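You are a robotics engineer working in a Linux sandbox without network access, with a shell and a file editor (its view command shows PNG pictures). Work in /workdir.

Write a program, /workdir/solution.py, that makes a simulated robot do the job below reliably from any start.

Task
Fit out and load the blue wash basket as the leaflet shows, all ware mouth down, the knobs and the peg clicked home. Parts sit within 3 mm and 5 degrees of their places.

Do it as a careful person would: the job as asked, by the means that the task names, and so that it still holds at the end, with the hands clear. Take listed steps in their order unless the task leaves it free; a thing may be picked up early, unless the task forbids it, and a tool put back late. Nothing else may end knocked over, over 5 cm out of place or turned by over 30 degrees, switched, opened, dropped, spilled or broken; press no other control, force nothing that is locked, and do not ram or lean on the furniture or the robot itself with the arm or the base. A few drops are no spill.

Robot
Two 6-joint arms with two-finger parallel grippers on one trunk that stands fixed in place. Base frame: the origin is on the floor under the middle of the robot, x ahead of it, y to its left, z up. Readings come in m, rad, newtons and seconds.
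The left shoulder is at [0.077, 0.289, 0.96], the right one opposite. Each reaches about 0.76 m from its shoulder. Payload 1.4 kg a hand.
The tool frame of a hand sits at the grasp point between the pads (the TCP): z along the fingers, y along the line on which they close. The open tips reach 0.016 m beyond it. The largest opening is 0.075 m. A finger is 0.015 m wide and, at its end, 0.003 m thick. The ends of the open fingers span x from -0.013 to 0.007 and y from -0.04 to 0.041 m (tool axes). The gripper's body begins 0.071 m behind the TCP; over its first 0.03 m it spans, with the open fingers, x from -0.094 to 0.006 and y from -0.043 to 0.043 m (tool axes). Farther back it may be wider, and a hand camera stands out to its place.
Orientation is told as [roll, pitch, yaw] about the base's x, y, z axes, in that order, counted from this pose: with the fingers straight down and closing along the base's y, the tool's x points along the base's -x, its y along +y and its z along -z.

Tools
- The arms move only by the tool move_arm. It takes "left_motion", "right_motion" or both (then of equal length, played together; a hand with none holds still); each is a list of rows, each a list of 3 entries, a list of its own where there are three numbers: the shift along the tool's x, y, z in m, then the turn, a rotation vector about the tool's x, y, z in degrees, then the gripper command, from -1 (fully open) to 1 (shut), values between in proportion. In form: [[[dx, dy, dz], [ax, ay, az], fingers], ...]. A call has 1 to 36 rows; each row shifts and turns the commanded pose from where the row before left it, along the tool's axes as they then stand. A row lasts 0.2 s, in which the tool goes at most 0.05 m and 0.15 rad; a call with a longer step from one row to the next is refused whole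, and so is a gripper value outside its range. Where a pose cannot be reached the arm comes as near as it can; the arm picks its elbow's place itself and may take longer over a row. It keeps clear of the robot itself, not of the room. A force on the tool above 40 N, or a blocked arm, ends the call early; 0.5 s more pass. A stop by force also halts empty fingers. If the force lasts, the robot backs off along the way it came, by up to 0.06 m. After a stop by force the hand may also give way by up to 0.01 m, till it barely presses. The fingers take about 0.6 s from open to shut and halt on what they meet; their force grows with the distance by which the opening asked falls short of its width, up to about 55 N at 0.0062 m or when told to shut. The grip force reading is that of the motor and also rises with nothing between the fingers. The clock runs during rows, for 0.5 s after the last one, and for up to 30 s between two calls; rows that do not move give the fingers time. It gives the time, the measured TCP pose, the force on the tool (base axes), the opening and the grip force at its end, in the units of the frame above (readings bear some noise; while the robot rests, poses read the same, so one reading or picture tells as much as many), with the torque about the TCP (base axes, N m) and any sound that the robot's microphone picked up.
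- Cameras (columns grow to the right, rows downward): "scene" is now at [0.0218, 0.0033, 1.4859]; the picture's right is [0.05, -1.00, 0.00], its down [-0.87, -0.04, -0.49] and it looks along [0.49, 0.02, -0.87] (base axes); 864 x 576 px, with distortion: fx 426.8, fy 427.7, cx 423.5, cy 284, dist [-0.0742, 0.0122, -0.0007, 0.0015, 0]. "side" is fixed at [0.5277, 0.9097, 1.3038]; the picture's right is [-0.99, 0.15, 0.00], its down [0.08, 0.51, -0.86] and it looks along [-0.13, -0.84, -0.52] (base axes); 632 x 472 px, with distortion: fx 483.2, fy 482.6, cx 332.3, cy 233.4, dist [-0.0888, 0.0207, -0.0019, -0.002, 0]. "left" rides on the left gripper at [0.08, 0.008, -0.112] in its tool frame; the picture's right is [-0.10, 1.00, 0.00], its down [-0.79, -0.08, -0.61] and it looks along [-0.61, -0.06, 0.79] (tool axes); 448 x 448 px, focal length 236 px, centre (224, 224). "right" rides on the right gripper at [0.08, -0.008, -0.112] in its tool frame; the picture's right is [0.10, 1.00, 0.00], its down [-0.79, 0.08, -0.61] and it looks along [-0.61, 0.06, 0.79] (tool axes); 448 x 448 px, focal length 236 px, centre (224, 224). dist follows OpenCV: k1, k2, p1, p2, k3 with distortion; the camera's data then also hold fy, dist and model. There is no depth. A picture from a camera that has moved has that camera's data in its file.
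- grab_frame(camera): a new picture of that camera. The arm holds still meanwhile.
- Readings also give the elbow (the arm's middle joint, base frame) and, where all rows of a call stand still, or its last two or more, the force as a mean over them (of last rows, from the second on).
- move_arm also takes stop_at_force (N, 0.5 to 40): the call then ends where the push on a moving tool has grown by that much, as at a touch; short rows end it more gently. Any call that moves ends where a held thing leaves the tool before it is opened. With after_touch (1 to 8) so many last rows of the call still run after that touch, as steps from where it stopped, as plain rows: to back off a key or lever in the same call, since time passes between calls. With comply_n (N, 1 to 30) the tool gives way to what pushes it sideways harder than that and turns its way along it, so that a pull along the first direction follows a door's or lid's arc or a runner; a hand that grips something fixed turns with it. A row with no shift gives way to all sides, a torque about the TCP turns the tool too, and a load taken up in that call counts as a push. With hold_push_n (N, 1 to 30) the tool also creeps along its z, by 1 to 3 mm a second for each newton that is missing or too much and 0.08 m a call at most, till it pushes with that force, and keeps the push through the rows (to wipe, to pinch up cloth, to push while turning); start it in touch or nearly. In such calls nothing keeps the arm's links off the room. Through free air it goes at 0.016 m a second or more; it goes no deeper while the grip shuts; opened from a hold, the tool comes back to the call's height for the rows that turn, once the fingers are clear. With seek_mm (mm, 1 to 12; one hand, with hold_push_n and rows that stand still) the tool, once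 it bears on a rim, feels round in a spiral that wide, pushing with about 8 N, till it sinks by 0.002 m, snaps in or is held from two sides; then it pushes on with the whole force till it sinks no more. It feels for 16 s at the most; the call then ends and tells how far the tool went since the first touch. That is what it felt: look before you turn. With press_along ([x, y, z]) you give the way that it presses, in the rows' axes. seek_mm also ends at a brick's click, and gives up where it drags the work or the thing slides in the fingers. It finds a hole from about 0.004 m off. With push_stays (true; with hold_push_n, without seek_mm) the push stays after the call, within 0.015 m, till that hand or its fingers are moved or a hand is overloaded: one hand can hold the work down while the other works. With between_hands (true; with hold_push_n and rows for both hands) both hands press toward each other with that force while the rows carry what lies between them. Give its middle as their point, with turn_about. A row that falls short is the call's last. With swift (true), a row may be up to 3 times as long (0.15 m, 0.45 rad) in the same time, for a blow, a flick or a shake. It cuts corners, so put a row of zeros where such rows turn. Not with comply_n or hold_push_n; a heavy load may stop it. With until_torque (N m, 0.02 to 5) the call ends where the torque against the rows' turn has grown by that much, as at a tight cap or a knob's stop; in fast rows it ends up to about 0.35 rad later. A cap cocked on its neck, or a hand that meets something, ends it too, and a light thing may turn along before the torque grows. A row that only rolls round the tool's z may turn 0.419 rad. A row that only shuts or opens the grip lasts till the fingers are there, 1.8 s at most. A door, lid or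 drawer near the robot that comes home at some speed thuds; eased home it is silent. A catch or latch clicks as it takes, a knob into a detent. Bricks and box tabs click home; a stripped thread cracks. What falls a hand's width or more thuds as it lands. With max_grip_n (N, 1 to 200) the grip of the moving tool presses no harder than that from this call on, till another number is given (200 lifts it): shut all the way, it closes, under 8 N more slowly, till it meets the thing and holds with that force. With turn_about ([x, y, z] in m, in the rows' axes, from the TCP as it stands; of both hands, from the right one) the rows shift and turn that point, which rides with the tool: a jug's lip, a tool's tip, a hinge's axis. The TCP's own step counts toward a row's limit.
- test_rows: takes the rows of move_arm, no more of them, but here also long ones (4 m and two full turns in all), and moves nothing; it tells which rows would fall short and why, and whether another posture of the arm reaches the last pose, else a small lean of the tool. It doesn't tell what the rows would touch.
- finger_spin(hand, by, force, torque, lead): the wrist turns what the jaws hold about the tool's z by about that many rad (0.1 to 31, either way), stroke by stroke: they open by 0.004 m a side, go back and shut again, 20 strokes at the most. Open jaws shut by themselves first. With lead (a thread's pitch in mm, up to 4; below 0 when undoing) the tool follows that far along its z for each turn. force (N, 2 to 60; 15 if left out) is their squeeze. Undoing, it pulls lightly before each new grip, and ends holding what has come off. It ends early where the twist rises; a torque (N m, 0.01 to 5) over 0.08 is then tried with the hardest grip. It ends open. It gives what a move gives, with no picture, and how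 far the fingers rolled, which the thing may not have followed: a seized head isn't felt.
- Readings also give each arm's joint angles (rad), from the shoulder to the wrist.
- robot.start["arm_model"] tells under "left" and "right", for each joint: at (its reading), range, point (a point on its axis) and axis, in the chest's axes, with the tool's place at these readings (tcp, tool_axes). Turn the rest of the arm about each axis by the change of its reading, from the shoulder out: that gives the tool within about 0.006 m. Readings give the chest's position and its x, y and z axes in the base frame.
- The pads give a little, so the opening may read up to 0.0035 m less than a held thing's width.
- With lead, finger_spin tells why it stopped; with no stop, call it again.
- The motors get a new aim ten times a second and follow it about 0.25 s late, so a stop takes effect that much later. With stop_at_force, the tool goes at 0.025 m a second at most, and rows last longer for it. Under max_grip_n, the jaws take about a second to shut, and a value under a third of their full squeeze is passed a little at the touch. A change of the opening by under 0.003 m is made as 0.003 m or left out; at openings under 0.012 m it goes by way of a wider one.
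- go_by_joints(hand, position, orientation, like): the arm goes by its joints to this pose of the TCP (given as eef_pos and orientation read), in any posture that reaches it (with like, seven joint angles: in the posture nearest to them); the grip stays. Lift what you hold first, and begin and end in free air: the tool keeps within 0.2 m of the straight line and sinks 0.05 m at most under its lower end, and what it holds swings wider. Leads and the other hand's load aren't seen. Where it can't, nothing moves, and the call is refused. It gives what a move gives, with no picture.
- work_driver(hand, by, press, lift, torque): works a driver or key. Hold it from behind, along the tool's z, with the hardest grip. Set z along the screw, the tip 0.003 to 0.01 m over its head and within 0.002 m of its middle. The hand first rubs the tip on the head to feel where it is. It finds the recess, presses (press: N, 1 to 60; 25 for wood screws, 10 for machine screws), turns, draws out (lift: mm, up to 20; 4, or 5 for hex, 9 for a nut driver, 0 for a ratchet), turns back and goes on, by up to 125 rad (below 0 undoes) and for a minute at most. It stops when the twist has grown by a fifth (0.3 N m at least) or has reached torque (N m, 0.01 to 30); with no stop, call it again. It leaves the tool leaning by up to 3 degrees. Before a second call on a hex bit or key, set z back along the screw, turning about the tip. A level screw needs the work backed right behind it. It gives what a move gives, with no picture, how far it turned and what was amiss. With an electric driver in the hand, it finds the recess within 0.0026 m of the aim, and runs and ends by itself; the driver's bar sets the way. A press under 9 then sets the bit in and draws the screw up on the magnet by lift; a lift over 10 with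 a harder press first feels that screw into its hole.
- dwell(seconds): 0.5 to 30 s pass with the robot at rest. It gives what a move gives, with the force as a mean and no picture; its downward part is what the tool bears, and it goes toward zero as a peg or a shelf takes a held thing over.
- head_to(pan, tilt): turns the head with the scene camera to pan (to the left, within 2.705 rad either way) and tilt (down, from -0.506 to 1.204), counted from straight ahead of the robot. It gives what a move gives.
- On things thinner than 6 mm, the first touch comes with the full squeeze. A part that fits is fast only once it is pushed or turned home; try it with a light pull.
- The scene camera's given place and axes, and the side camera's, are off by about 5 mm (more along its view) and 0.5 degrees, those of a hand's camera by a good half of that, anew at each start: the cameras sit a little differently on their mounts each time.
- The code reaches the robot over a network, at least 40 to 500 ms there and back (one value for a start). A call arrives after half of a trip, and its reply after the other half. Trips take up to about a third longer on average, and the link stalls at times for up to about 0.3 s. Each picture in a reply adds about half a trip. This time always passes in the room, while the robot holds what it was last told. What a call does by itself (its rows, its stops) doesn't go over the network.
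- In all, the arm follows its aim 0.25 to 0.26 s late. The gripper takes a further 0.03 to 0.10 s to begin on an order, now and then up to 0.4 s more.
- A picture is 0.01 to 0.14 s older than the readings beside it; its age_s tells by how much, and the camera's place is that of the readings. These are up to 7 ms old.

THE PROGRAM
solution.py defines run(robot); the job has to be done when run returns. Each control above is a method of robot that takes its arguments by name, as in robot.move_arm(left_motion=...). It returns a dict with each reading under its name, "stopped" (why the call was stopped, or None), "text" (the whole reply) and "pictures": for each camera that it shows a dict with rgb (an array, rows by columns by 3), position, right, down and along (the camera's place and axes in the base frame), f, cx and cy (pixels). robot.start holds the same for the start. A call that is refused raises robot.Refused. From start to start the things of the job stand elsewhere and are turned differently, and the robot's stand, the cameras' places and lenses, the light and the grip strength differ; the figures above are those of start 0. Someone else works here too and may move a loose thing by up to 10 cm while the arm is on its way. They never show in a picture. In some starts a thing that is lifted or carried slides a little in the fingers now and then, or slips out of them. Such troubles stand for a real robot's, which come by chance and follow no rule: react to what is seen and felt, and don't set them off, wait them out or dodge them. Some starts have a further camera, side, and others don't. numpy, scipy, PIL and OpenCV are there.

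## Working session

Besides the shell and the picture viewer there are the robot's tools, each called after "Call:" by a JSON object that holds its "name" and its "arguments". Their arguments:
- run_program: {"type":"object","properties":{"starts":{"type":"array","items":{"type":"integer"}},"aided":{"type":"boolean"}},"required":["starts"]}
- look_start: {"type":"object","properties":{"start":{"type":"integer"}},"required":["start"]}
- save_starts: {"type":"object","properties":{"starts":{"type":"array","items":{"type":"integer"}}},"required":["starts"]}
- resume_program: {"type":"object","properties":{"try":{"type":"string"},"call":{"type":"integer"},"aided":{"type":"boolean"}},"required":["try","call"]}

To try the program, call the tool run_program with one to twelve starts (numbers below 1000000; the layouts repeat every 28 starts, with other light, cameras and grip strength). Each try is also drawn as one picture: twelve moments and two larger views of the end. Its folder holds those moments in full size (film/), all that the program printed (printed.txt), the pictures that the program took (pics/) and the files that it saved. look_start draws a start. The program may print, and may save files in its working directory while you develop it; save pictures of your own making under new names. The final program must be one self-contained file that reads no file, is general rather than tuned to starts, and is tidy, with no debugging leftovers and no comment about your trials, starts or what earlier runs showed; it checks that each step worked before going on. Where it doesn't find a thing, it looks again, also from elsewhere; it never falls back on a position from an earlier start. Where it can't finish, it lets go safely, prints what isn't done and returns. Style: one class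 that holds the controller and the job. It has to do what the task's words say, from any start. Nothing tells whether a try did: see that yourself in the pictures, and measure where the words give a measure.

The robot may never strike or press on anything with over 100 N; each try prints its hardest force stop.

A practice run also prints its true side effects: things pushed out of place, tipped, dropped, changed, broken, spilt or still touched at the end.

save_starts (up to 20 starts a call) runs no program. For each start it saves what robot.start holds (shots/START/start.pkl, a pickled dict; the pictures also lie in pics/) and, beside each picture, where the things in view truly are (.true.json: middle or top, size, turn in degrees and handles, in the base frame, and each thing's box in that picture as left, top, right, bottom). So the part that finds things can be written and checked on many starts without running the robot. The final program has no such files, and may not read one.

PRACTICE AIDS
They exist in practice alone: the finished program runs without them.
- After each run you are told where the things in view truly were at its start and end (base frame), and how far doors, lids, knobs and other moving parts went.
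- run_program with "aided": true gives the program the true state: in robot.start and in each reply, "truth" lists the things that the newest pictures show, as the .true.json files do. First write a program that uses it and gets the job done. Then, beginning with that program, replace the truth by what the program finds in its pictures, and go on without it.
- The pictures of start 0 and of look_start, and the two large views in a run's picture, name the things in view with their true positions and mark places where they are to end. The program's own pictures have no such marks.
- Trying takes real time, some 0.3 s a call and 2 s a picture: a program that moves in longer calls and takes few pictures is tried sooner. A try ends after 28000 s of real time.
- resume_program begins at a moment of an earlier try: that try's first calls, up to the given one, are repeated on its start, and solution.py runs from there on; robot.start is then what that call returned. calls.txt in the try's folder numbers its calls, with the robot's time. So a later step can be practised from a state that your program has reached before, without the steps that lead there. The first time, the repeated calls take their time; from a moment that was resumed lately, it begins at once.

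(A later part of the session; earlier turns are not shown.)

```bash
cd /workdir; python3 -c "
import json,glob,os
for s in range(32):
    T={}
    for f in glob.glob(f'shots/{s}/pics/*.true.json'):
        for t in json.load(open(f))['things']:
            T[(t['name'],tuple(t['centre']))]=t
    cams=[os.path.basename(f)[4:-4] for f in glob.glob(f'shots/{s}/pics/*.png')]
    print('==',s,cams)
    o=''
    for k in sorted(T):
        t=T[k]
        if 'pot' in k[0] or 'cup' in k[0]: continue
        o+=f\"{k[0][:9]} {t['centre']} {t['yaw']:.0f}\"+(f\" T{t['tilt']}\" if t['tilt'] else '')+'; '
    print(o)
" | cut -c1-520
```

```text
== 0 ['scene', 'left', 'right', 'side']
hold-down [0.57, 0.365, 0.761] -94; lock knob [0.333, -0.136, 0.758] 167; lower div [0.356, 0.38, 0.767] -94; lower div [0.389, 0.378, 0.767] -94; upper div [0.423, 0.375, 0.767] -94; upper div [0.457, 0.373, 0.767] -94; wash bask [0.5, 0.051, 0.789] -29; 
== 1 ['scene', 'left', 'right', 'side']
hold-down [0.607, 0.364, 0.761] 82; lock knob [0.311, -0.197, 0.75] -31; lower div [0.366, 0.321, 0.767] -92; lower div [0.4, 0.32, 0.767] -92; upper div [0.434, 0.319, 0.767] -92; upper div [0.468, 0.318, 0.767] -92; wash bask [0.516, -0.012, 0.789] 89; 
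== 2 ['scene', 'left', 'right', 'side']
hold-down [0.63, 0.482, 0.761] -91; lock knob [0.407, -0.02, 0.75] -8; lower div [0.415, 0.485, 0.767] -91; lower div [0.449, 0.484, 0.767] -91; upper div [0.483, 0.484, 0.767] -91; upper div [0.517, 0.483, 0.767] -91; wash bask [0.504, 0.142, 0.789] 178; 
== 3 ['scene', 'left', 'right', 'side']
hold-down [0.683, 0.424, 0.761] -77; lock knob [0.453, -0.137, 0.758] -14; lower div [0.45, 0.345, 0.767] -90; lower div [0.484, 0.345, 0.767] -90; upper div [0.518, 0.345, 0.767] -90; upper div [0.552, 0.345, 0.767] -90; wash bask [0.504, 0.067, 0.789] 4; 
== 4 ['scene', 'left', 'right', 'side']
hold-down [0.564, 0.411, 0.761] -93; lock knob [0.33, -0.07, 0.75] -86; lower div [0.349, 0.424, 0.767] -93; lower div [0.383, 0.422, 0.767] -93; upper div [0.417, 0.42, 0.767] -93; upper div [0.451, 0.418, 0.767] -93; wash bask [0.493, 0.07, 0.789] -90; 
== 5 ['scene', 'left', 'right', 'side']
hold-down [0.615, 0.453, 0.761] -90; lock knob [0.362, -0.113, 0.75] -105; lower div [0.4, 0.452, 0.767] -90; lower div [0.434, 0.452, 0.767] -90; upper div [0.468, 0.452, 0.767] -90; upper div [0.502, 0.452, 0.767] -90; wash bask [0.49, 0.147, 0.789] 170; 
== 6 ['scene', 'left', 'right', 'side']
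hold-down [0.628, 0.435, 0.761] -88; lock knob [0.393, -0.053, 0.758] 31; lower div [0.413, 0.427, 0.767] -88; lower div [0.447, 0.428, 0.767] -88; upper div [0.481, 0.43, 0.767] -88; upper div [0.515, 0.431, 0.767] -88; wash bask [0.508, 0.126, 0.789] -78; 
== 7 ['scene', 'left', 'right', 'side']
hold-down [0.582, 0.487, 0.761] -90; lock knob [0.525, -0.293, 0.754] 3 T24; lower div [0.367, 0.488, 0.767] -90; lower div [0.401, 0.488, 0.767] -90; upper div [0.435, 0.488, 0.767] -90; upper div [0.469, 0.488, 0.767] -90; wash bask [0.472, 0.168, 0.789] 16; 
== 8 ['scene', 'left', 'right', 'side']
hold-down [0.655, 0.483, 0.761] 171; lock knob [0.378, -0.053, 0.758] -122; lower div [0.4, 0.445, 0.767] -90; lower div [0.434, 0.445, 0.767] -90; upper div [0.468, 0.445, 0.767] -90; upper div [0.502, 0.445, 0.767] -90; wash bask [0.539, 0.131, 0.789] 169; 
== 9 ['scene', 'left', 'right', 'side']
hold-down [0.696, 0.368, 0.761] 178; lock knob [0.41, -0.177, 0.758] -90; lower div [0.413, 0.355, 0.767] -91; lower div [0.447, 0.355, 0.767] -91; upper div [0.481, 0.354, 0.767] -91; upper div [0.515, 0.354, 0.767] -91; wash bask [0.463, 0.037, 0.789] -177; 
== 10 ['scene', 'left', 'right', 'side']
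hold-down [0.57, 0.519, 0.761] -101; lock knob [0.279, -0.075, 0.758] -16; lower div [0.308, 0.473, 0.767] -95; lower div [0.342, 0.47, 0.767] -95; upper div [0.376, 0.468, 0.767] -95; upper div [0.41, 0.465, 0.767] -95; wash bask [0.371, 0.125, 0.789] -6; 
== 11 ['scene', 'left', 'right', 'side']
hold-down [0.686, 0.374, 0.761] -119; lock knob [0.422, -0.195, 0.758] -118; lower div [0.413, 0.306, 0.767] -92; lower div [0.447, 0.305, 0.767] -92; upper div [0.481, 0.304, 0.767] -92; upper div [0.515, 0.303, 0.767] -92; wash bask [0.526, 0.007, 0.789] 91; 
== 12 ['scene', 'left', 'right', 'side']
hold-down [0.664, 0.507, 0.761] 103; lock knob [0.361, -0.087, 0.75] 59; lower div [0.4, 0.445, 0.767] -90; lower div [0.434, 0.445, 0.767] -90; upper div [0.468, 0.445, 0.767] -90; upper div [0.502, 0.445, 0.767] -90; wash bask [0.487, 0.144, 0.789] 115; 
== 13 ['scene', 'left', 'right', 'side']
hold-down [0.598, 0.502, 0.761] -19; lock knob [0.257, -0.054, 0.751] 76 T90; lower div [0.301, 0.453, 0.767] -92; lower div [0.335, 0.452, 0.767] -92; upper div [0.369, 0.45, 0.767] -92; upper div [0.403, 0.449, 0.767] -92; wash bask [0.459, 0.142, 0.789] 21; 
== 14 ['scene', 'left', 'right', 'side']
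hold-down [0.62, 0.347, 0.761] -89; lock knob [0.402, -0.131, 0.758] 85; lower div [0.405, 0.344, 0.767] -89; lower div [0.439, 0.344, 0.767] -89; upper div [0.473, 0.345, 0.767] -89; upper div [0.507, 0.345, 0.767] -89; wash bask [0.506, 0.035, 0.789] -10; 
== 15 ['scene', 'left', 'right', 'side']
hold-down [0.575, 0.307, 0.761] -90; lock knob [0.314, -0.133, 0.754] -63 T24; lower div [0.36, 0.308, 0.767] -90; lower div [0.394, 0.307, 0.767] -90; upper div [0.428, 0.307, 0.767] -90; upper div [0.462, 0.307, 0.767] -90; wash bask [0.426, 0.02, 0.789] -3; 
== 16 ['scene', 'left', 'right', 'side']
hold-down [0.579, 0.475, 0.761] 93; lock knob [0.362, -0.045, 0.758] 86; lower div [0.35, 0.445, 0.767] -90; lower div [0.384, 0.445, 0.767] -90; upper div [0.418, 0.445, 0.767] -90; upper div [0.452, 0.445, 0.767] -90; wash bask [0.447, 0.165, 0.789] -179; 
== 17 ['scene', 'left', 'right', 'side']
hold-down [0.6, 0.487, 0.761] 177; lock knob [0.31, -0.077, 0.758] -90; lower div [0.311, 0.456, 0.767] -89; lower div [0.345, 0.457, 0.767] -89; upper div [0.379, 0.457, 0.767] -89; upper div [0.413, 0.458, 0.767] -89; wash bask [0.414, 0.153, 0.789] 70; 
== 18 ['scene', 'left', 'right', 'side']
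hold-down [0.565, 0.445, 0.761] -90; lock knob [0.37, -0.051, 0.758] -48; lower div [0.35, 0.445, 0.767] -90; lower div [0.384, 0.445, 0.767] -90; upper div [0.418, 0.445, 0.767] -90; upper div [0.452, 0.445, 0.767] -90; wash bask [0.403, 0.166, 0.789] 0; 
== 19 ['scene', 'left', 'right', 'side']
hold-down [0.598, 0.468, 0.761] 108; lock knob [0.311, -0.223, 0.75] -144; lower div [0.349, 0.399, 0.767] -90; lower div [0.383, 0.4, 0.767] -90; upper div [0.417, 0.4, 0.767] -90; upper div [0.451, 0.4, 0.767] -90; wash bask [0.489, 0.12, 0.789] -92; 
== 20 ['scene', 'left', 'right', 'side']
hold-down [0.63, 0.36, 0.761] 92; lock knob [0.369, -0.117, 0.751] 24 T90; lower div [0.4, 0.345, 0.767] -90; lower div [0.434, 0.345, 0.767] -90; upper div [0.468, 0.345, 0.767] -90; upper div [0.502, 0.345, 0.767] -90; wash bask [0.521, 0.035, 0.789] -96; 
== 21 ['scene', 'left', 'right', 'side']
hold-down [0.68, 0.424, 0.761] -165; lock knob [0.364, -0.177, 0.754] -12 T25; lower div [0.407, 0.381, 0.767] -93; lower div [0.441, 0.379, 0.767] -93; upper div [0.475, 0.377, 0.767] -93; upper div [0.509, 0.375, 0.767] -93; wash bask [0.517, 0.035, 0.789] 177; 
== 22 ['scene', 'left', 'right', 'side']
hold-down [0.668, 0.396, 0.761] -93; lock knob [0.412, -0.192, 0.75] 143; lower div [0.454, 0.407, 0.767] -93; lower div [0.488, 0.405, 0.767] -93; upper div [0.522, 0.403, 0.767] -93; upper div [0.556, 0.402, 0.767] -93; wash bask [0.504, 0.12, 0.789] -177; 
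== 23 ['scene', 'left', 'right', 'side']
hold-down [0.663, 0.342, 0.761] -88; lock knob [0.41, -0.227, 0.758] -90; lower div [0.415, 0.298, 0.767] -90; lower div [0.449, 0.298, 0.767] -90; upper div [0.483, 0.298, 0.767] -90; upper div [0.517, 0.298, 0.767] -90; wash bask [0.482, -0.012, 0.789] 149; 
== 24 ['scene', 'left', 'right', 'side']
hold-down [0.522, 0.512, 0.761] -93; lock knob [0.311, -0.029, 0.758] -130; lower div [0.308, 0.442, 0.767] -90; lower div [0.342, 0.442, 0.767] -90; upper div [0.376, 0.443, 0.767] -90; upper div [0.41, 0.443, 0.767] -90; wash bask [0.437, 0.156, 0.789] -86; 
== 25 ['scene', 'left', 'right', 'side']
hold-down [0.612, 0.428, 0.761] -83; lock knob [0.402, -0.109, 0.758] 101; lower div [0.398, 0.402, 0.767] -83; lower div [0.432, 0.406, 0.767] -83; upper div [0.466, 0.41, 0.767] -83; upper div [0.5, 0.414, 0.767] -83; wash bask [0.559, 0.098, 0.789] 174; 
== 26 ['scene', 'left', 'right', 'side']
hold-down [0.624, 0.449, 0.761] -91; lock knob [0.381, -0.024, 0.75] 8; lower div [0.41, 0.452, 0.767] -91; lower div [0.443, 0.452, 0.767] -91; upper div [0.477, 0.451, 0.767] -91; upper div [0.511, 0.451, 0.767] -91; wash bask [0.55, 0.144, 0.789] -1; 
== 27 ['scene', 'left', 'right', 'side']
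hold-down [0.613, 0.46, 0.761] -93; lock knob [0.387, -0.036, 0.758] -1; lower div [0.398, 0.472, 0.767] -93; lower div [0.432, 0.47, 0.767] -93; upper div [0.466, 0.468, 0.767] -93; upper div [0.5, 0.467, 0.767] -93; wash bask [0.532, 0.152, 0.789] -11; 
== 28 ['scene', 'left', 'right', 'side']
hold-down [0.57, 0.365, 0.761] -94; lock knob [0.333, -0.136, 0.758] 167; lower div [0.356, 0.38, 0.767] -94; lower div [0.389, 0.378, 0.767] -94; upper div [0.423, 0.375, 0.767] -94; upper div [0.457, 0.373, 0.767] -94; wash bask [0.5, 0.051, 0.789] -29; 
== 29 ['scene', 'left', 'right', 'side']
hold-down [0.607, 0.364, 0.761] 82; lock knob [0.311, -0.197, 0.75] -31; lower div [0.366, 0.321, 0.767] -92; lower div [0.4, 0.32, 0.767] -92; upper div [0.434, 0.319, 0.767] -92; upper div [0.468, 0.318, 0.767] -92; wash bask [0.516, -0.012, 0.789] 89; 
== 30 ['scene', 'left', 'right', 'side']
hold-down [0.63, 0.482, 0.761] -91; lock knob [0.407, -0.02, 0.75] -8; lower div [0.415, 0.485, 0.767] -91; lower div [0.449, 0.484, 0.767] -91; upper div [0.483, 0.484, 0.767] -91; upper div [0.517, 0.483, 0.767] -91; wash bask [0.504, 0.142, 0.789] 178; 
== 31 ['scene', 'left', 'right', 'side']
hold-down [0.683, 0.424, 0.761] -77; lock knob [0.453, -0.137, 0.758] -14; lower div [0.45, 0.345, 0.767] -90; lower div [0.484, 0.345, 0.767] -90; upper div [0.518, 0.345, 0.767] -90; upper div [0.552, 0.345, 0.767] -90; wash bask [0.504, 0.067, 0.789] 4; 
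```

```bash
cd /workdir; cat > rect.py <<'E'
import numpy as np, cv2, json, pickle
def project(cam,P):
    P=np.asarray(P,float); d=P-np.array(cam['position'])
    z=d@np.array(cam['along']); x=d@np.array(cam['right'])/z; y=d@np.array(cam['down'])/z
    if 'dist' in cam:
        k1,k2,p1,p2,k3=cam['dist']; r2=x*x+y*y; g=1+k1*r2+k2*r2*r2+k3*r2**3
        x,y=x*g+2*p1*x*y+p2*(r2+2*x*x), y*g+p1*(r2+2*y*y)+2*p2*x*y
    return np.stack([cam['cx']+cam['f']*x,cam['cy']+cam.get('fy',cam['f'])*y],-1)
def top(cam,z,x0,x1,y0,y1,res):
    X,Y=np.meshgrid(np.arange(x1,x0,-res),np.arange(y1,y0,-res),indexing='ij')
    uv=project(cam,np.stack([X,Y,X*0+z],-1)).astype(np.float32)
    return cv2.remap(cam['rgb'],uv[...,0],uv[...,1],cv2.INTER_CUBIC)
E
python3 -c "
from rect import *
for k in range(2):
    ims=[]
    for s in range(14*k,14*k+14):
        c=pickle.load(open(f'shots/{s}/start.pkl','rb'))['pictures']['scene']
        im=top(c,.75,.2,.85,-.5,.7,.002).copy(); cv2.putText(im,str(s),(5,25),0,1,(255,255,0),2); ims.append(im)
    ims.append(ims[0]*0)
    M=np.vstack([np.hstack(ims[i:i+3]) for i in range(0,15,3)])
    cv2.imwrite(f'v/m{k}.png',M[...,::-1])
"
```

```text
(no output)
```

View /workdir/v/m0.png

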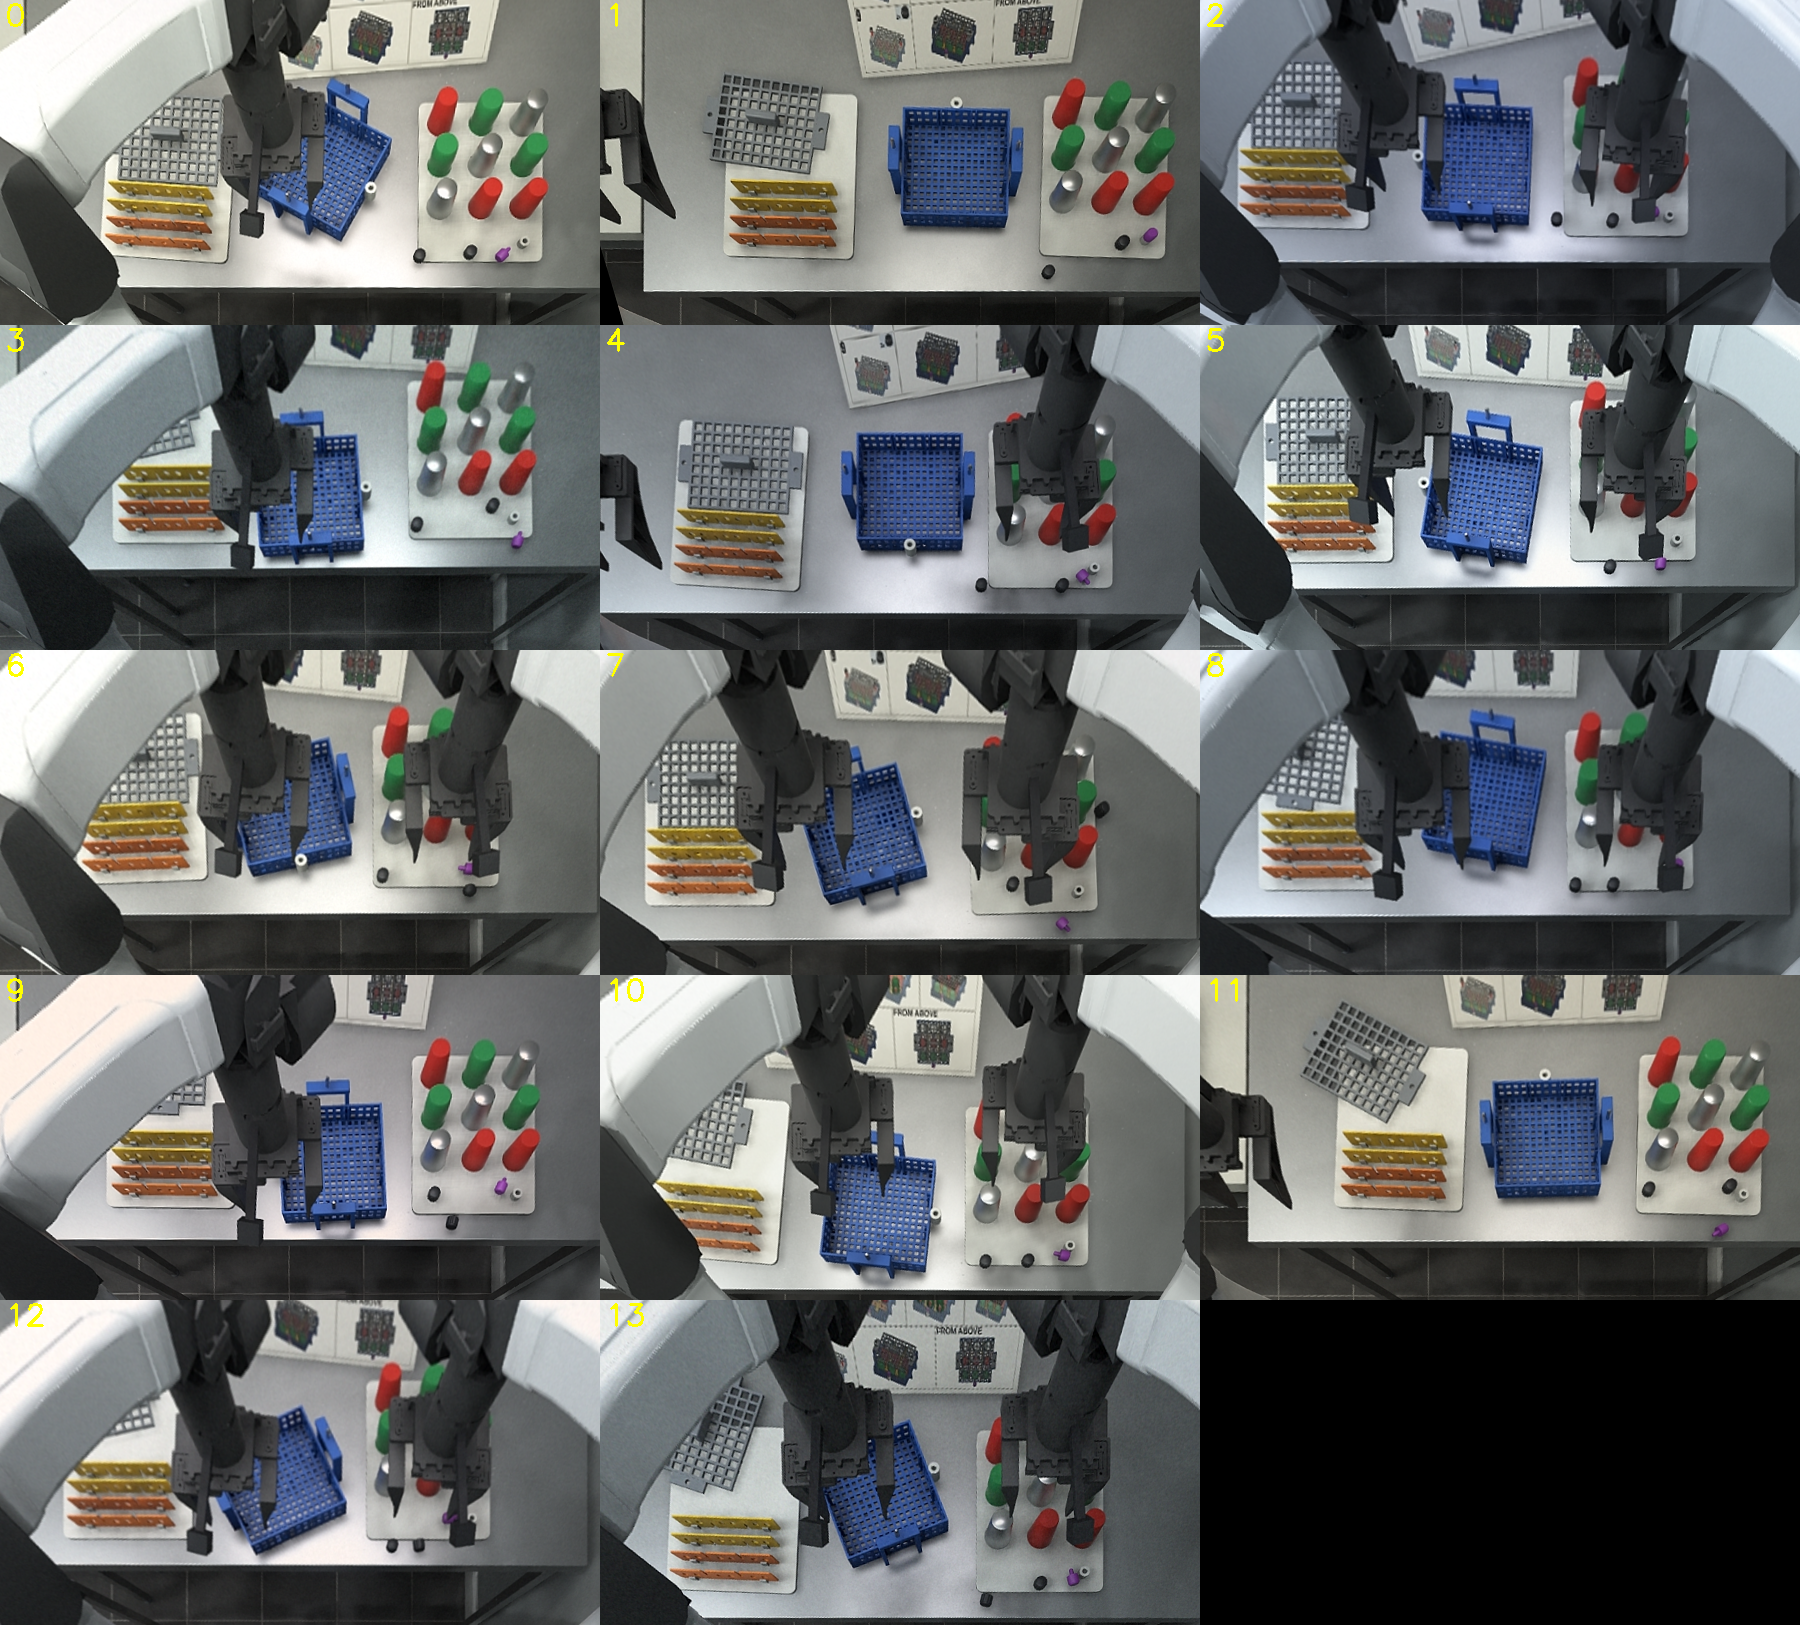

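View /workdir/v/m1.png

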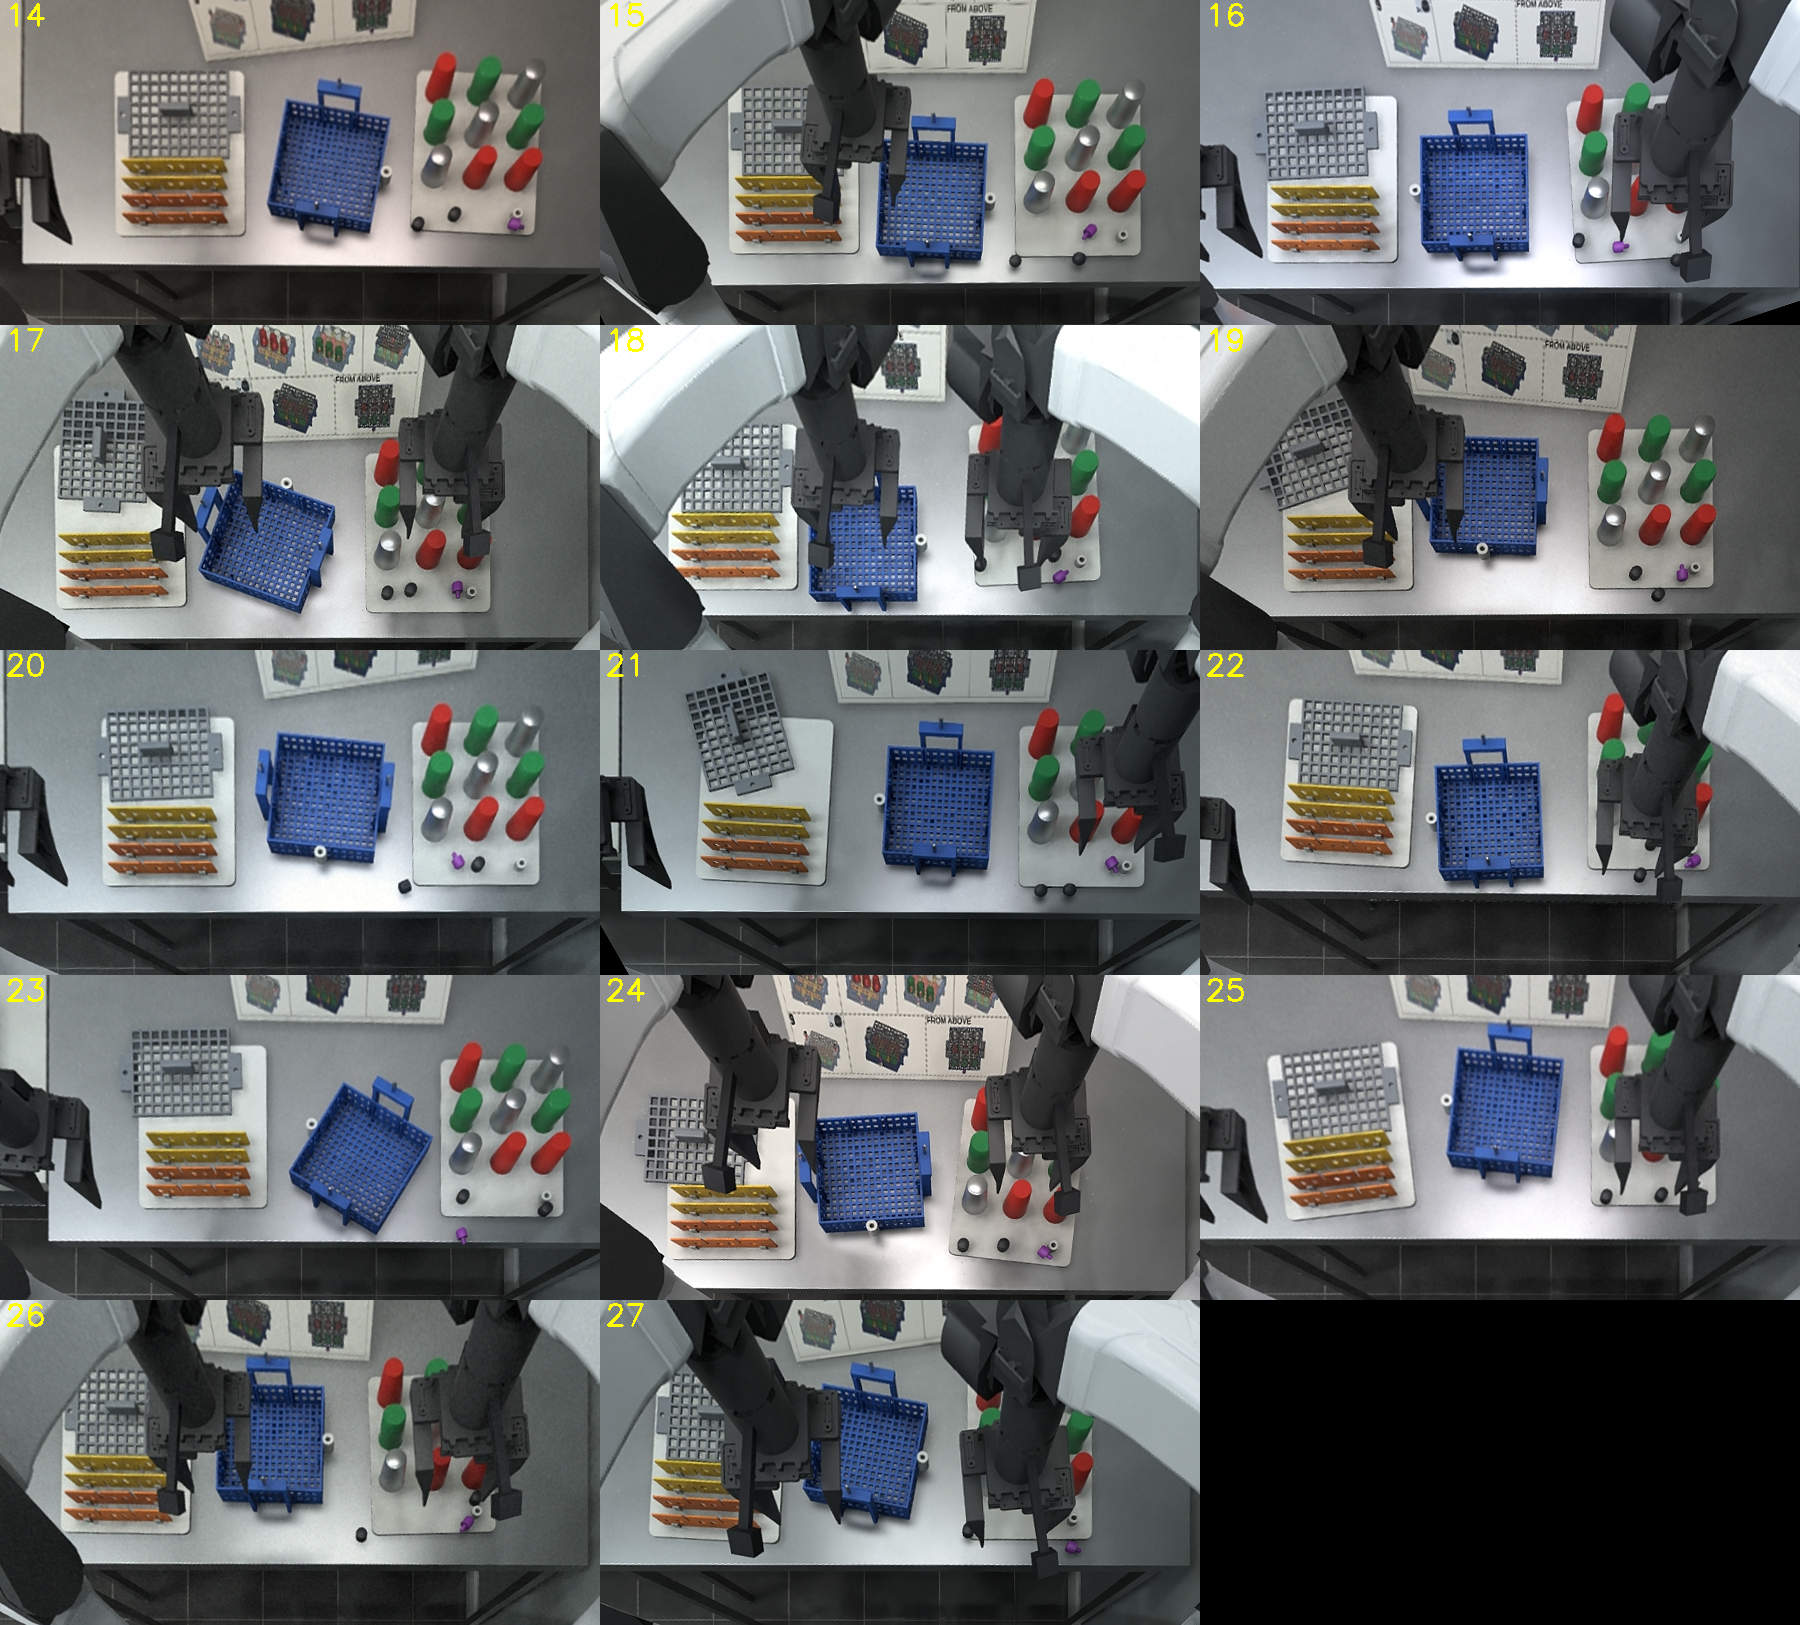

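Call:
{"name": "look_start", "arguments": {"start": 1}}

```text
clock: 0.0
left_eef_pos: [0.2927, 0.4122, 0.9934]
left_orientation: [0.012, 0.009, 0.005]
left_wrist_force: [-0.2, -0.3, 0.1]
left_ft_torque: [0.02, 0.01, 0.01]
left_grip_width: 0.0749
left_finger_force: 0.0
left_joint angles: [-0.377, 0.105, 0.0, 1.663, 1.377, 1.585, -0.374]
left_elbow: [0.104, 0.318, 1.223]
right_eef_pos: [0.2212, -0.5081, 0.9717]
right_orientation: [-0.014, 0.004, -0.007]
right_wrist_force: [0.6, -0.8, 0.9]
right_ft_torque: [0.0, 0.02, -0.01]
right_grip_width: 0.0749
right_finger_force: 0.0
right_joint angles: [-0.785, 0.07, 0.0, 1.785, 1.278, 1.583, -0.778]
right_elbow: [0.0872, -0.3271, 1.2231]
chest position: [0.0, -0.0001, 0.9597]
chest axes: [[1.0, 0.0, 0.0], [0.0, 1.0, 0.0], [0.0, 0.0, 1.0]]
head pan, tilt: [-0.08, 1.119]
pictures: runs/003_start1/pics/000_scene.png, runs/003_start1/pics/000_right.png, runs/003_start1/pics/000_left.png, runs/003_start1/pics/000_side.png
```

```bash
cd /workdir; cat > solution.py <<'E'
import numpy as np, time, pickle
from scipy.spatial.transform import Rotation as Rot
R0=np.diag([-1.,1,-1])
def Rof(o): return Rot.from_euler('xyz',o).as_matrix()@R0
def run(robot):
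    print([a for a in dir(robot) if not a.startswith('_')])
    r=robot.start
    print(r.get('truth'))
    t=time.time()
    r=robot.move_arm(right_motion=[[[0,0,0],[0,0,0],-1]])
    print(time.time()-t, r['text'], list(r.keys()), list(r['pictures'].keys()))
    t=time.time()
    r=robot.grab_frame(camera='right')
    print(time.time()-t, r['text'], list(r.keys()), list(r['pictures'].keys()))
    t=time.time()
    r=robot.grab_frame(camera='scene')
    print(time.time()-t, r['text'], list(r.keys()), list(r['pictures'].keys()))
    t=time.time()
    r=robot.dwell(seconds=0.5)
    print(time.time()-t, r['text'], list(r.keys()), list(r['pictures'].keys()))
    t=time.time()
    r=robot.go_by_joints(hand='right',position=[0.35,-0.22,0.9],orientation=[0,0,0])
    print(time.time()-t, r['text'], list(r.keys()), list(r['pictures'].keys()))
    r=robot.grab_frame(camera='right')
    print(r.get('truth'))
    t=time.time()
    r=robot.test_rows(right_motion=[[[0,0,0.02],[0,0,170],-1]])
    print(time.time()-t, r['text'], list(r.keys()))
    t=time.time()
    r=robot.move_arm(right_motion=[[[0,0,0.01],[0,0,0],-1]]*3)
    print(time.time()-t, r['text'], list(r.keys()), list(r['pictures'].keys()))
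    t=time.time()
    r=robot.head_to(pan=0,tilt=0.7)
    print(time.time()-t, r['text'], list(r.keys()), list(r['pictures'].keys()))
    import inspect
    try: print(inspect.signature(robot.move_arm), robot.move_arm.__doc__)
    except Exception as e: print(e)
E
```

```text
(no output)
```

Call:
{"name": "run_program", "arguments": {"starts": [1], "aided": true}}

```text
start 1: the program ran to its end; ended at 6 s after 9 calls; force stops 0; side effects: none; picture: runs/004_start1/film.png
truly, at the start (base frame, m): wash basket middle [0.516, -0.012, 0.789], turned 89.0 degrees; lower divider middle [0.366, 0.321, 0.767], turned -92.0 degrees; upper divider middle [0.434, 0.319, 0.767], turned -92.0 degrees; lower divider middle [0.4, 0.32, 0.767], turned -92.0 degrees; upper divider middle [0.468, 0.318, 0.767], turned -92.0 degrees; sauce pot middle [0.535, -0.311, 0.779], turned -92.0 degrees; sauce pot middle [0.454, -0.225, 0.779], turned -92.0 degrees; sauce pot middle [0.615, -0.396, 0.779], turned -92.0 degrees; tasting cup middle [0.449, -0.391, 0.781], turned -92.0 degrees; tasting cup middle [0.62, -0.23, 0.781], turned -92.0 degrees; tasting cup middle [0.452, -0.308, 0.781], turned -92.0 degrees; milk pot middle [0.532, -0.394, 0.779], turned -92.0 degrees; milk pot middle [0.537, -0.228, 0.779], turned -92.0 degrees; milk pot middle [0.618, -0.313, 0.779], turned -92.0 degrees; hold-down grid middle [0.607, 0.364, 0.761], turned 82.0 degrees; lock knob middle [0.311, -0.197, 0.75], turned -31.0 degrees
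truly, at the end (base frame, m): wash basket middle [0.516, -0.012, 0.789], turned 89.0 degrees; lower divider middle [0.366, 0.321, 0.767], turned -92.0 degrees; upper divider middle [0.434, 0.319, 0.767], turned -92.0 degrees; lower divider middle [0.4, 0.32, 0.767], turned -92.0 degrees; upper divider middle [0.468, 0.318, 0.767], turned -92.0 degrees; sauce pot middle [0.535, -0.311, 0.779], turned -92.0 degrees; sauce pot middle [0.454, -0.225, 0.779], turned -92.0 degrees; sauce pot middle [0.615, -0.396, 0.779], turned -92.0 degrees; tasting cup middle [0.449, -0.391, 0.781], turned -92.0 degrees; tasting cup middle [0.62, -0.23, 0.781], turned -92.0 degrees; tasting cup middle [0.452, -0.308, 0.781], turned -92.0 degrees; milk pot middle [0.532, -0.394, 0.779], turned -92.0 degrees; milk pot middle [0.537, -0.228, 0.779], turned -92.0 degrees; milk pot middle [0.618, -0.313, 0.779], turned -92.0 degrees; hold-down grid middle [0.607, 0.364, 0.761], turned 82.0 degrees; lock knob middle [0.311, -0.197, 0.75], turned -31.0 degrees
tures']
1.0195505619049072 clock: 4.9
left_eef_pos: [0.2927, 0.4122, 0.9934]
left_orientation: [0.012, 0.009, 0.005]
left_wrist_force: [-0.2, 0.0, 0.1]
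left_ft_torque: [-0.01, -0.01, 0.02]
left_grip_width: 0.0749
left_finger_force: 0.0
left_joint angles: [-0.377, 0.105, 0.0, 1.663, 1.377, 1.585, -0.374]
left_elbow: [0.104, 0.318, 1.223]
right_eef_pos: [0.352, -0.2185, 0.875]
right_orientation: [0.009, -0.009, 0.001]
right_wrist_force: [0.1, -0.2, 0.2]
right_ft_torque: [0.0, 0.03, 0.02]
right_grip_width: 0.0749
right_finger_force: 0.1
right_joint angles: [0.236, 0.342, 0.0, 1.845, 0.942, 1.566, 0.234]
right_elbow: [0.166, -0.275, 1.2089]
right joints allow a turn about the tool's z of: [1.92, -2.443]
chest position: [0.0, -0.0001, 0.9597]
chest axes: [[1.0, 0.0, 0.0], [0.0, 1.0, 0.0], [0.0, 0.0, 1.0]]
head pan, tilt: [-0.08, 1.119] ['stopped', 'text', 'clock', 'left_eef_pos', 'left_orientation', 'left_wrist_force', 'left_ft_torque', 'left_grip_width', 'left_finger_force', 'left_joint angles', 'left_elbow', 'right_eef_pos', 'right_orientation', 'right_wrist_force', 'right_ft_torque', 'right_grip_width', 'right_finger_force', 'right_joint angles', 'right_elbow', "right joints allow a turn about the tool's z of", 'chest position', 'chest axes', 'head pan, tilt', 'truth', 'pictures'] []
1.0350468158721924 clock: 6.3
left_eef_pos: [0.2927, 0.4122, 0.9934]
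left_orientation: [0.012, 0.009, 0.005]
left_wrist_force: [-0.1, 0.2, -0.2]
left_ft_torque: [0.02, -0.05, -0.02]
left_grip_width: 0.0749
left_finger_force: 0.1
left_joint angles: [-0.377, 0.105, 0.0, 1.663, 1.377, 1.585, -0.374]
left_elbow: [0.104, 0.318, 1.223]
right_eef_pos: [0.3519, -0.2185, 0.875]
right_orientation: [0.009, -0.009, 0.001]
right_wrist_force: [0.2, -0.5, 0.4]
right_ft_torque: [0.01, 0.03, 0.05]
right_grip_width: 0.0749
right_finger_force: 0.0
right_joint angles: [0.236, 0.342, 0.0, 1.847, 0.942, 1.566, 0.234]
right_elbow: [0.166, -0.275, 1.2089]
chest position: [0.0, -0.0001, 0.9597]
chest axes: [[1.0, 0.0, 0.0], [0.0, 1.0, 0.0], [0.0, 0.0, 1.0]]
head pan, tilt: [-0.002, 0.7] ['stopped', 'text', 'clock', 'left_eef_pos', 'left_orientation', 'left_wrist_force', 'left_ft_torque', 'left_grip_width', 'left_finger_force', 'left_joint angles', 'left_elbow', 'right_eef_pos', 'right_orientation', 'right_wrist_force', 'right_ft_torque', 'right_grip_width', 'right_finger_force', 'right_joint angles', 'right_elbow', 'chest position', 'chest axes', 'head pan, tilt', 'truth', 'pictures'] []
(**given) None
```

```bash
cd /workdir; ls -R runs/004_start1; cat runs/004_start1/calls.txt; grep -v -E '^(left_|chest|head)' runs/004_start1/printed.txt | cut -c1-400 | head -90
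```

```text
runs/004_start1:
calls.txt
film
film.png
pics
printed.txt
solution.py

runs/004_start1/film:
00_0s.png
01_0s.png
02_1s.png
03_1s.png
04_1s.png
05_1s.png
06_6s.png
07_6s.png
08_6s.png
09_6s.png
10_6s.png
11_6s.png

runs/004_start1/pics:
000_left.json
000_left.png
000_right.json
000_right.png
000_scene.json
000_scene.png
000_side.json
000_side.png
002_right.json
002_right.png
003_scene.json
003_scene.png
006_right.json
006_right.png
1 0.8 s move_arm
2 0.9 s grab_frame
3 1.0 s grab_frame
4 2.1 s dwell
5 3.6 s go_by_joints
6 3.6 s grab_frame
7 3.7 s test_rows
8 4.9 s move_arm
9 6.3 s head_to
['Refused', 'start']
[{'name': 'wash basket', 'centre': [0.516, -0.012, 0.789], 'size': [0.243, 0.223, 0.099], 'yaw': 89.0, 'tilt': 0, 'foot_top_z': [0.74, 0.839]}, {'name': 'lower divider', 'centre': [0.366, 0.321, 0.767], 'size': [0.194, 0.003, 0.038], 'yaw': -92.0, 'tilt': 0, 'foot_top_z': [0.748, 0.786]}, {'name': 'upper divider', 'centre': [0.434, 0.319, 0.767], 'size': [0.194, 0.003, 0.038], 'yaw': -92.0, 'tilt'
0.7458953857421875 clock: 0.8
right_eef_pos: [0.2212, -0.5081, 0.9718]
right_orientation: [-0.014, 0.004, -0.007]
right_wrist_force: [-0.2, -0.5, -0.5]
right_mean force: [-0.31, 0.21, 0.16]
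right_ft_torque: [0.01, -0.05, -0.02]
right_grip_width: 0.0749
right_finger_force: 0.1
right_joint angles: [-0.785, 0.07, 0.0, 1.785, 1.278, 1.585, -0.778]
right_elbow: [0.0872, -0.3271, 1.2231]
right joints allow a turn about the tool's z of: [2.967, -1.222]
0.9111897945404053 taken ['stopped', 'text', 'taken', 'truth', 'pictures'] ['right']
1.977144718170166 taken ['stopped', 'text', 'taken', 'truth', 'pictures'] ['scene']
0.900108814239502 clock: 2.1
right_eef_pos: [0.2212, -0.5081, 0.9718]
right_orientation: [-0.014, 0.004, -0.007]
right_wrist_force: [0.0, -0.9, 0.6]
right_mean force: [0.14, 0.05, 0.0]
right_ft_torque: [0.0, 0.01, 0.01]
right_grip_width: 0.0749
right_finger_force: 0.1
right_joint angles: [-0.785, 0.07, 0.0, 1.785, 1.278, 1.585, -0.778]
right_elbow: [0.0872, -0.3271, 1.2231]
1.2270095348358154 clock: 3.6
right_eef_pos: [0.3525, -0.2202, 0.9049]
right_orientation: [0.009, -0.016, 0.002]
right_wrist_force: [-0.7, -0.1, 0.9]
right_ft_torque: [0.02, -0.01, 0.0]
right_grip_width: 0.0749
right_finger_force: 0.1
right_joint angles: [0.23, 0.302, 0.0, 1.775, 1.049, 1.566, 0.229]
right_elbow: [0.1559, -0.277, 1.2119]
[{'name': 'wash basket', 'centre': [0.516, -0.012, 0.789], 'size': [0.243, 0.223, 0.099], 'yaw': 89.0, 'tilt': 0, 'foot_top_z': [0.74, 0.839]}, {'name': 'lower divider', 'centre': [0.366, 0.321, 0.767], 'size': [0.194, 0.003, 0.038], 'yaw': -92.0, 'tilt': 0, 'foot_top_z': [0.748, 0.786]}, {'name': 'upper divider', 'centre': [0.434, 0.319, 0.767], 'size': [0.194, 0.003, 0.038], 'yaw': -92.0, 'tilt'
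0.30138683319091797 right hand would fall short: row 1 (row 1: joint 6 at its end (1 is at the shoulder); short by 0.007 m and 1.047 rad; no clear posture reaches the last pose from here) ['stopped', 'text', 'right hand would fall short', 'truth', 'pictures']
1.0195505619049072 clock: 4.9
right_eef_pos: [0.352, -0.2185, 0.875]
right_orientation: [0.009, -0.009, 0.001]
right_wrist_force: [0.1, -0.2, 0.2]
right_ft_torque: [0.0, 0.03, 0.02]
right_grip_width: 0.0749
right_finger_force: 0.1
right_joint angles: [0.236, 0.342, 0.0, 1.845, 0.942, 1.566, 0.234]
right_elbow: [0.166, -0.275, 1.2089]
right joints allow a turn about the tool's z of: [1.92, -2.443]
1.0350468158721924 clock: 6.3
right_eef_pos: [0.3519, -0.2185, 0.875]
right_orientation: [0.009, -0.009, 0.001]
right_wrist_force: [0.2, -0.5, 0.4]
right_ft_torque: [0.01, 0.03, 0.05]
right_grip_width: 0.0749
right_finger_force: 0.0
right_joint angles: [0.236, 0.342, 0.0, 1.847, 0.942, 1.566, 0.234]
right_elbow: [0.166, -0.275, 1.2089]
(**given) None
```

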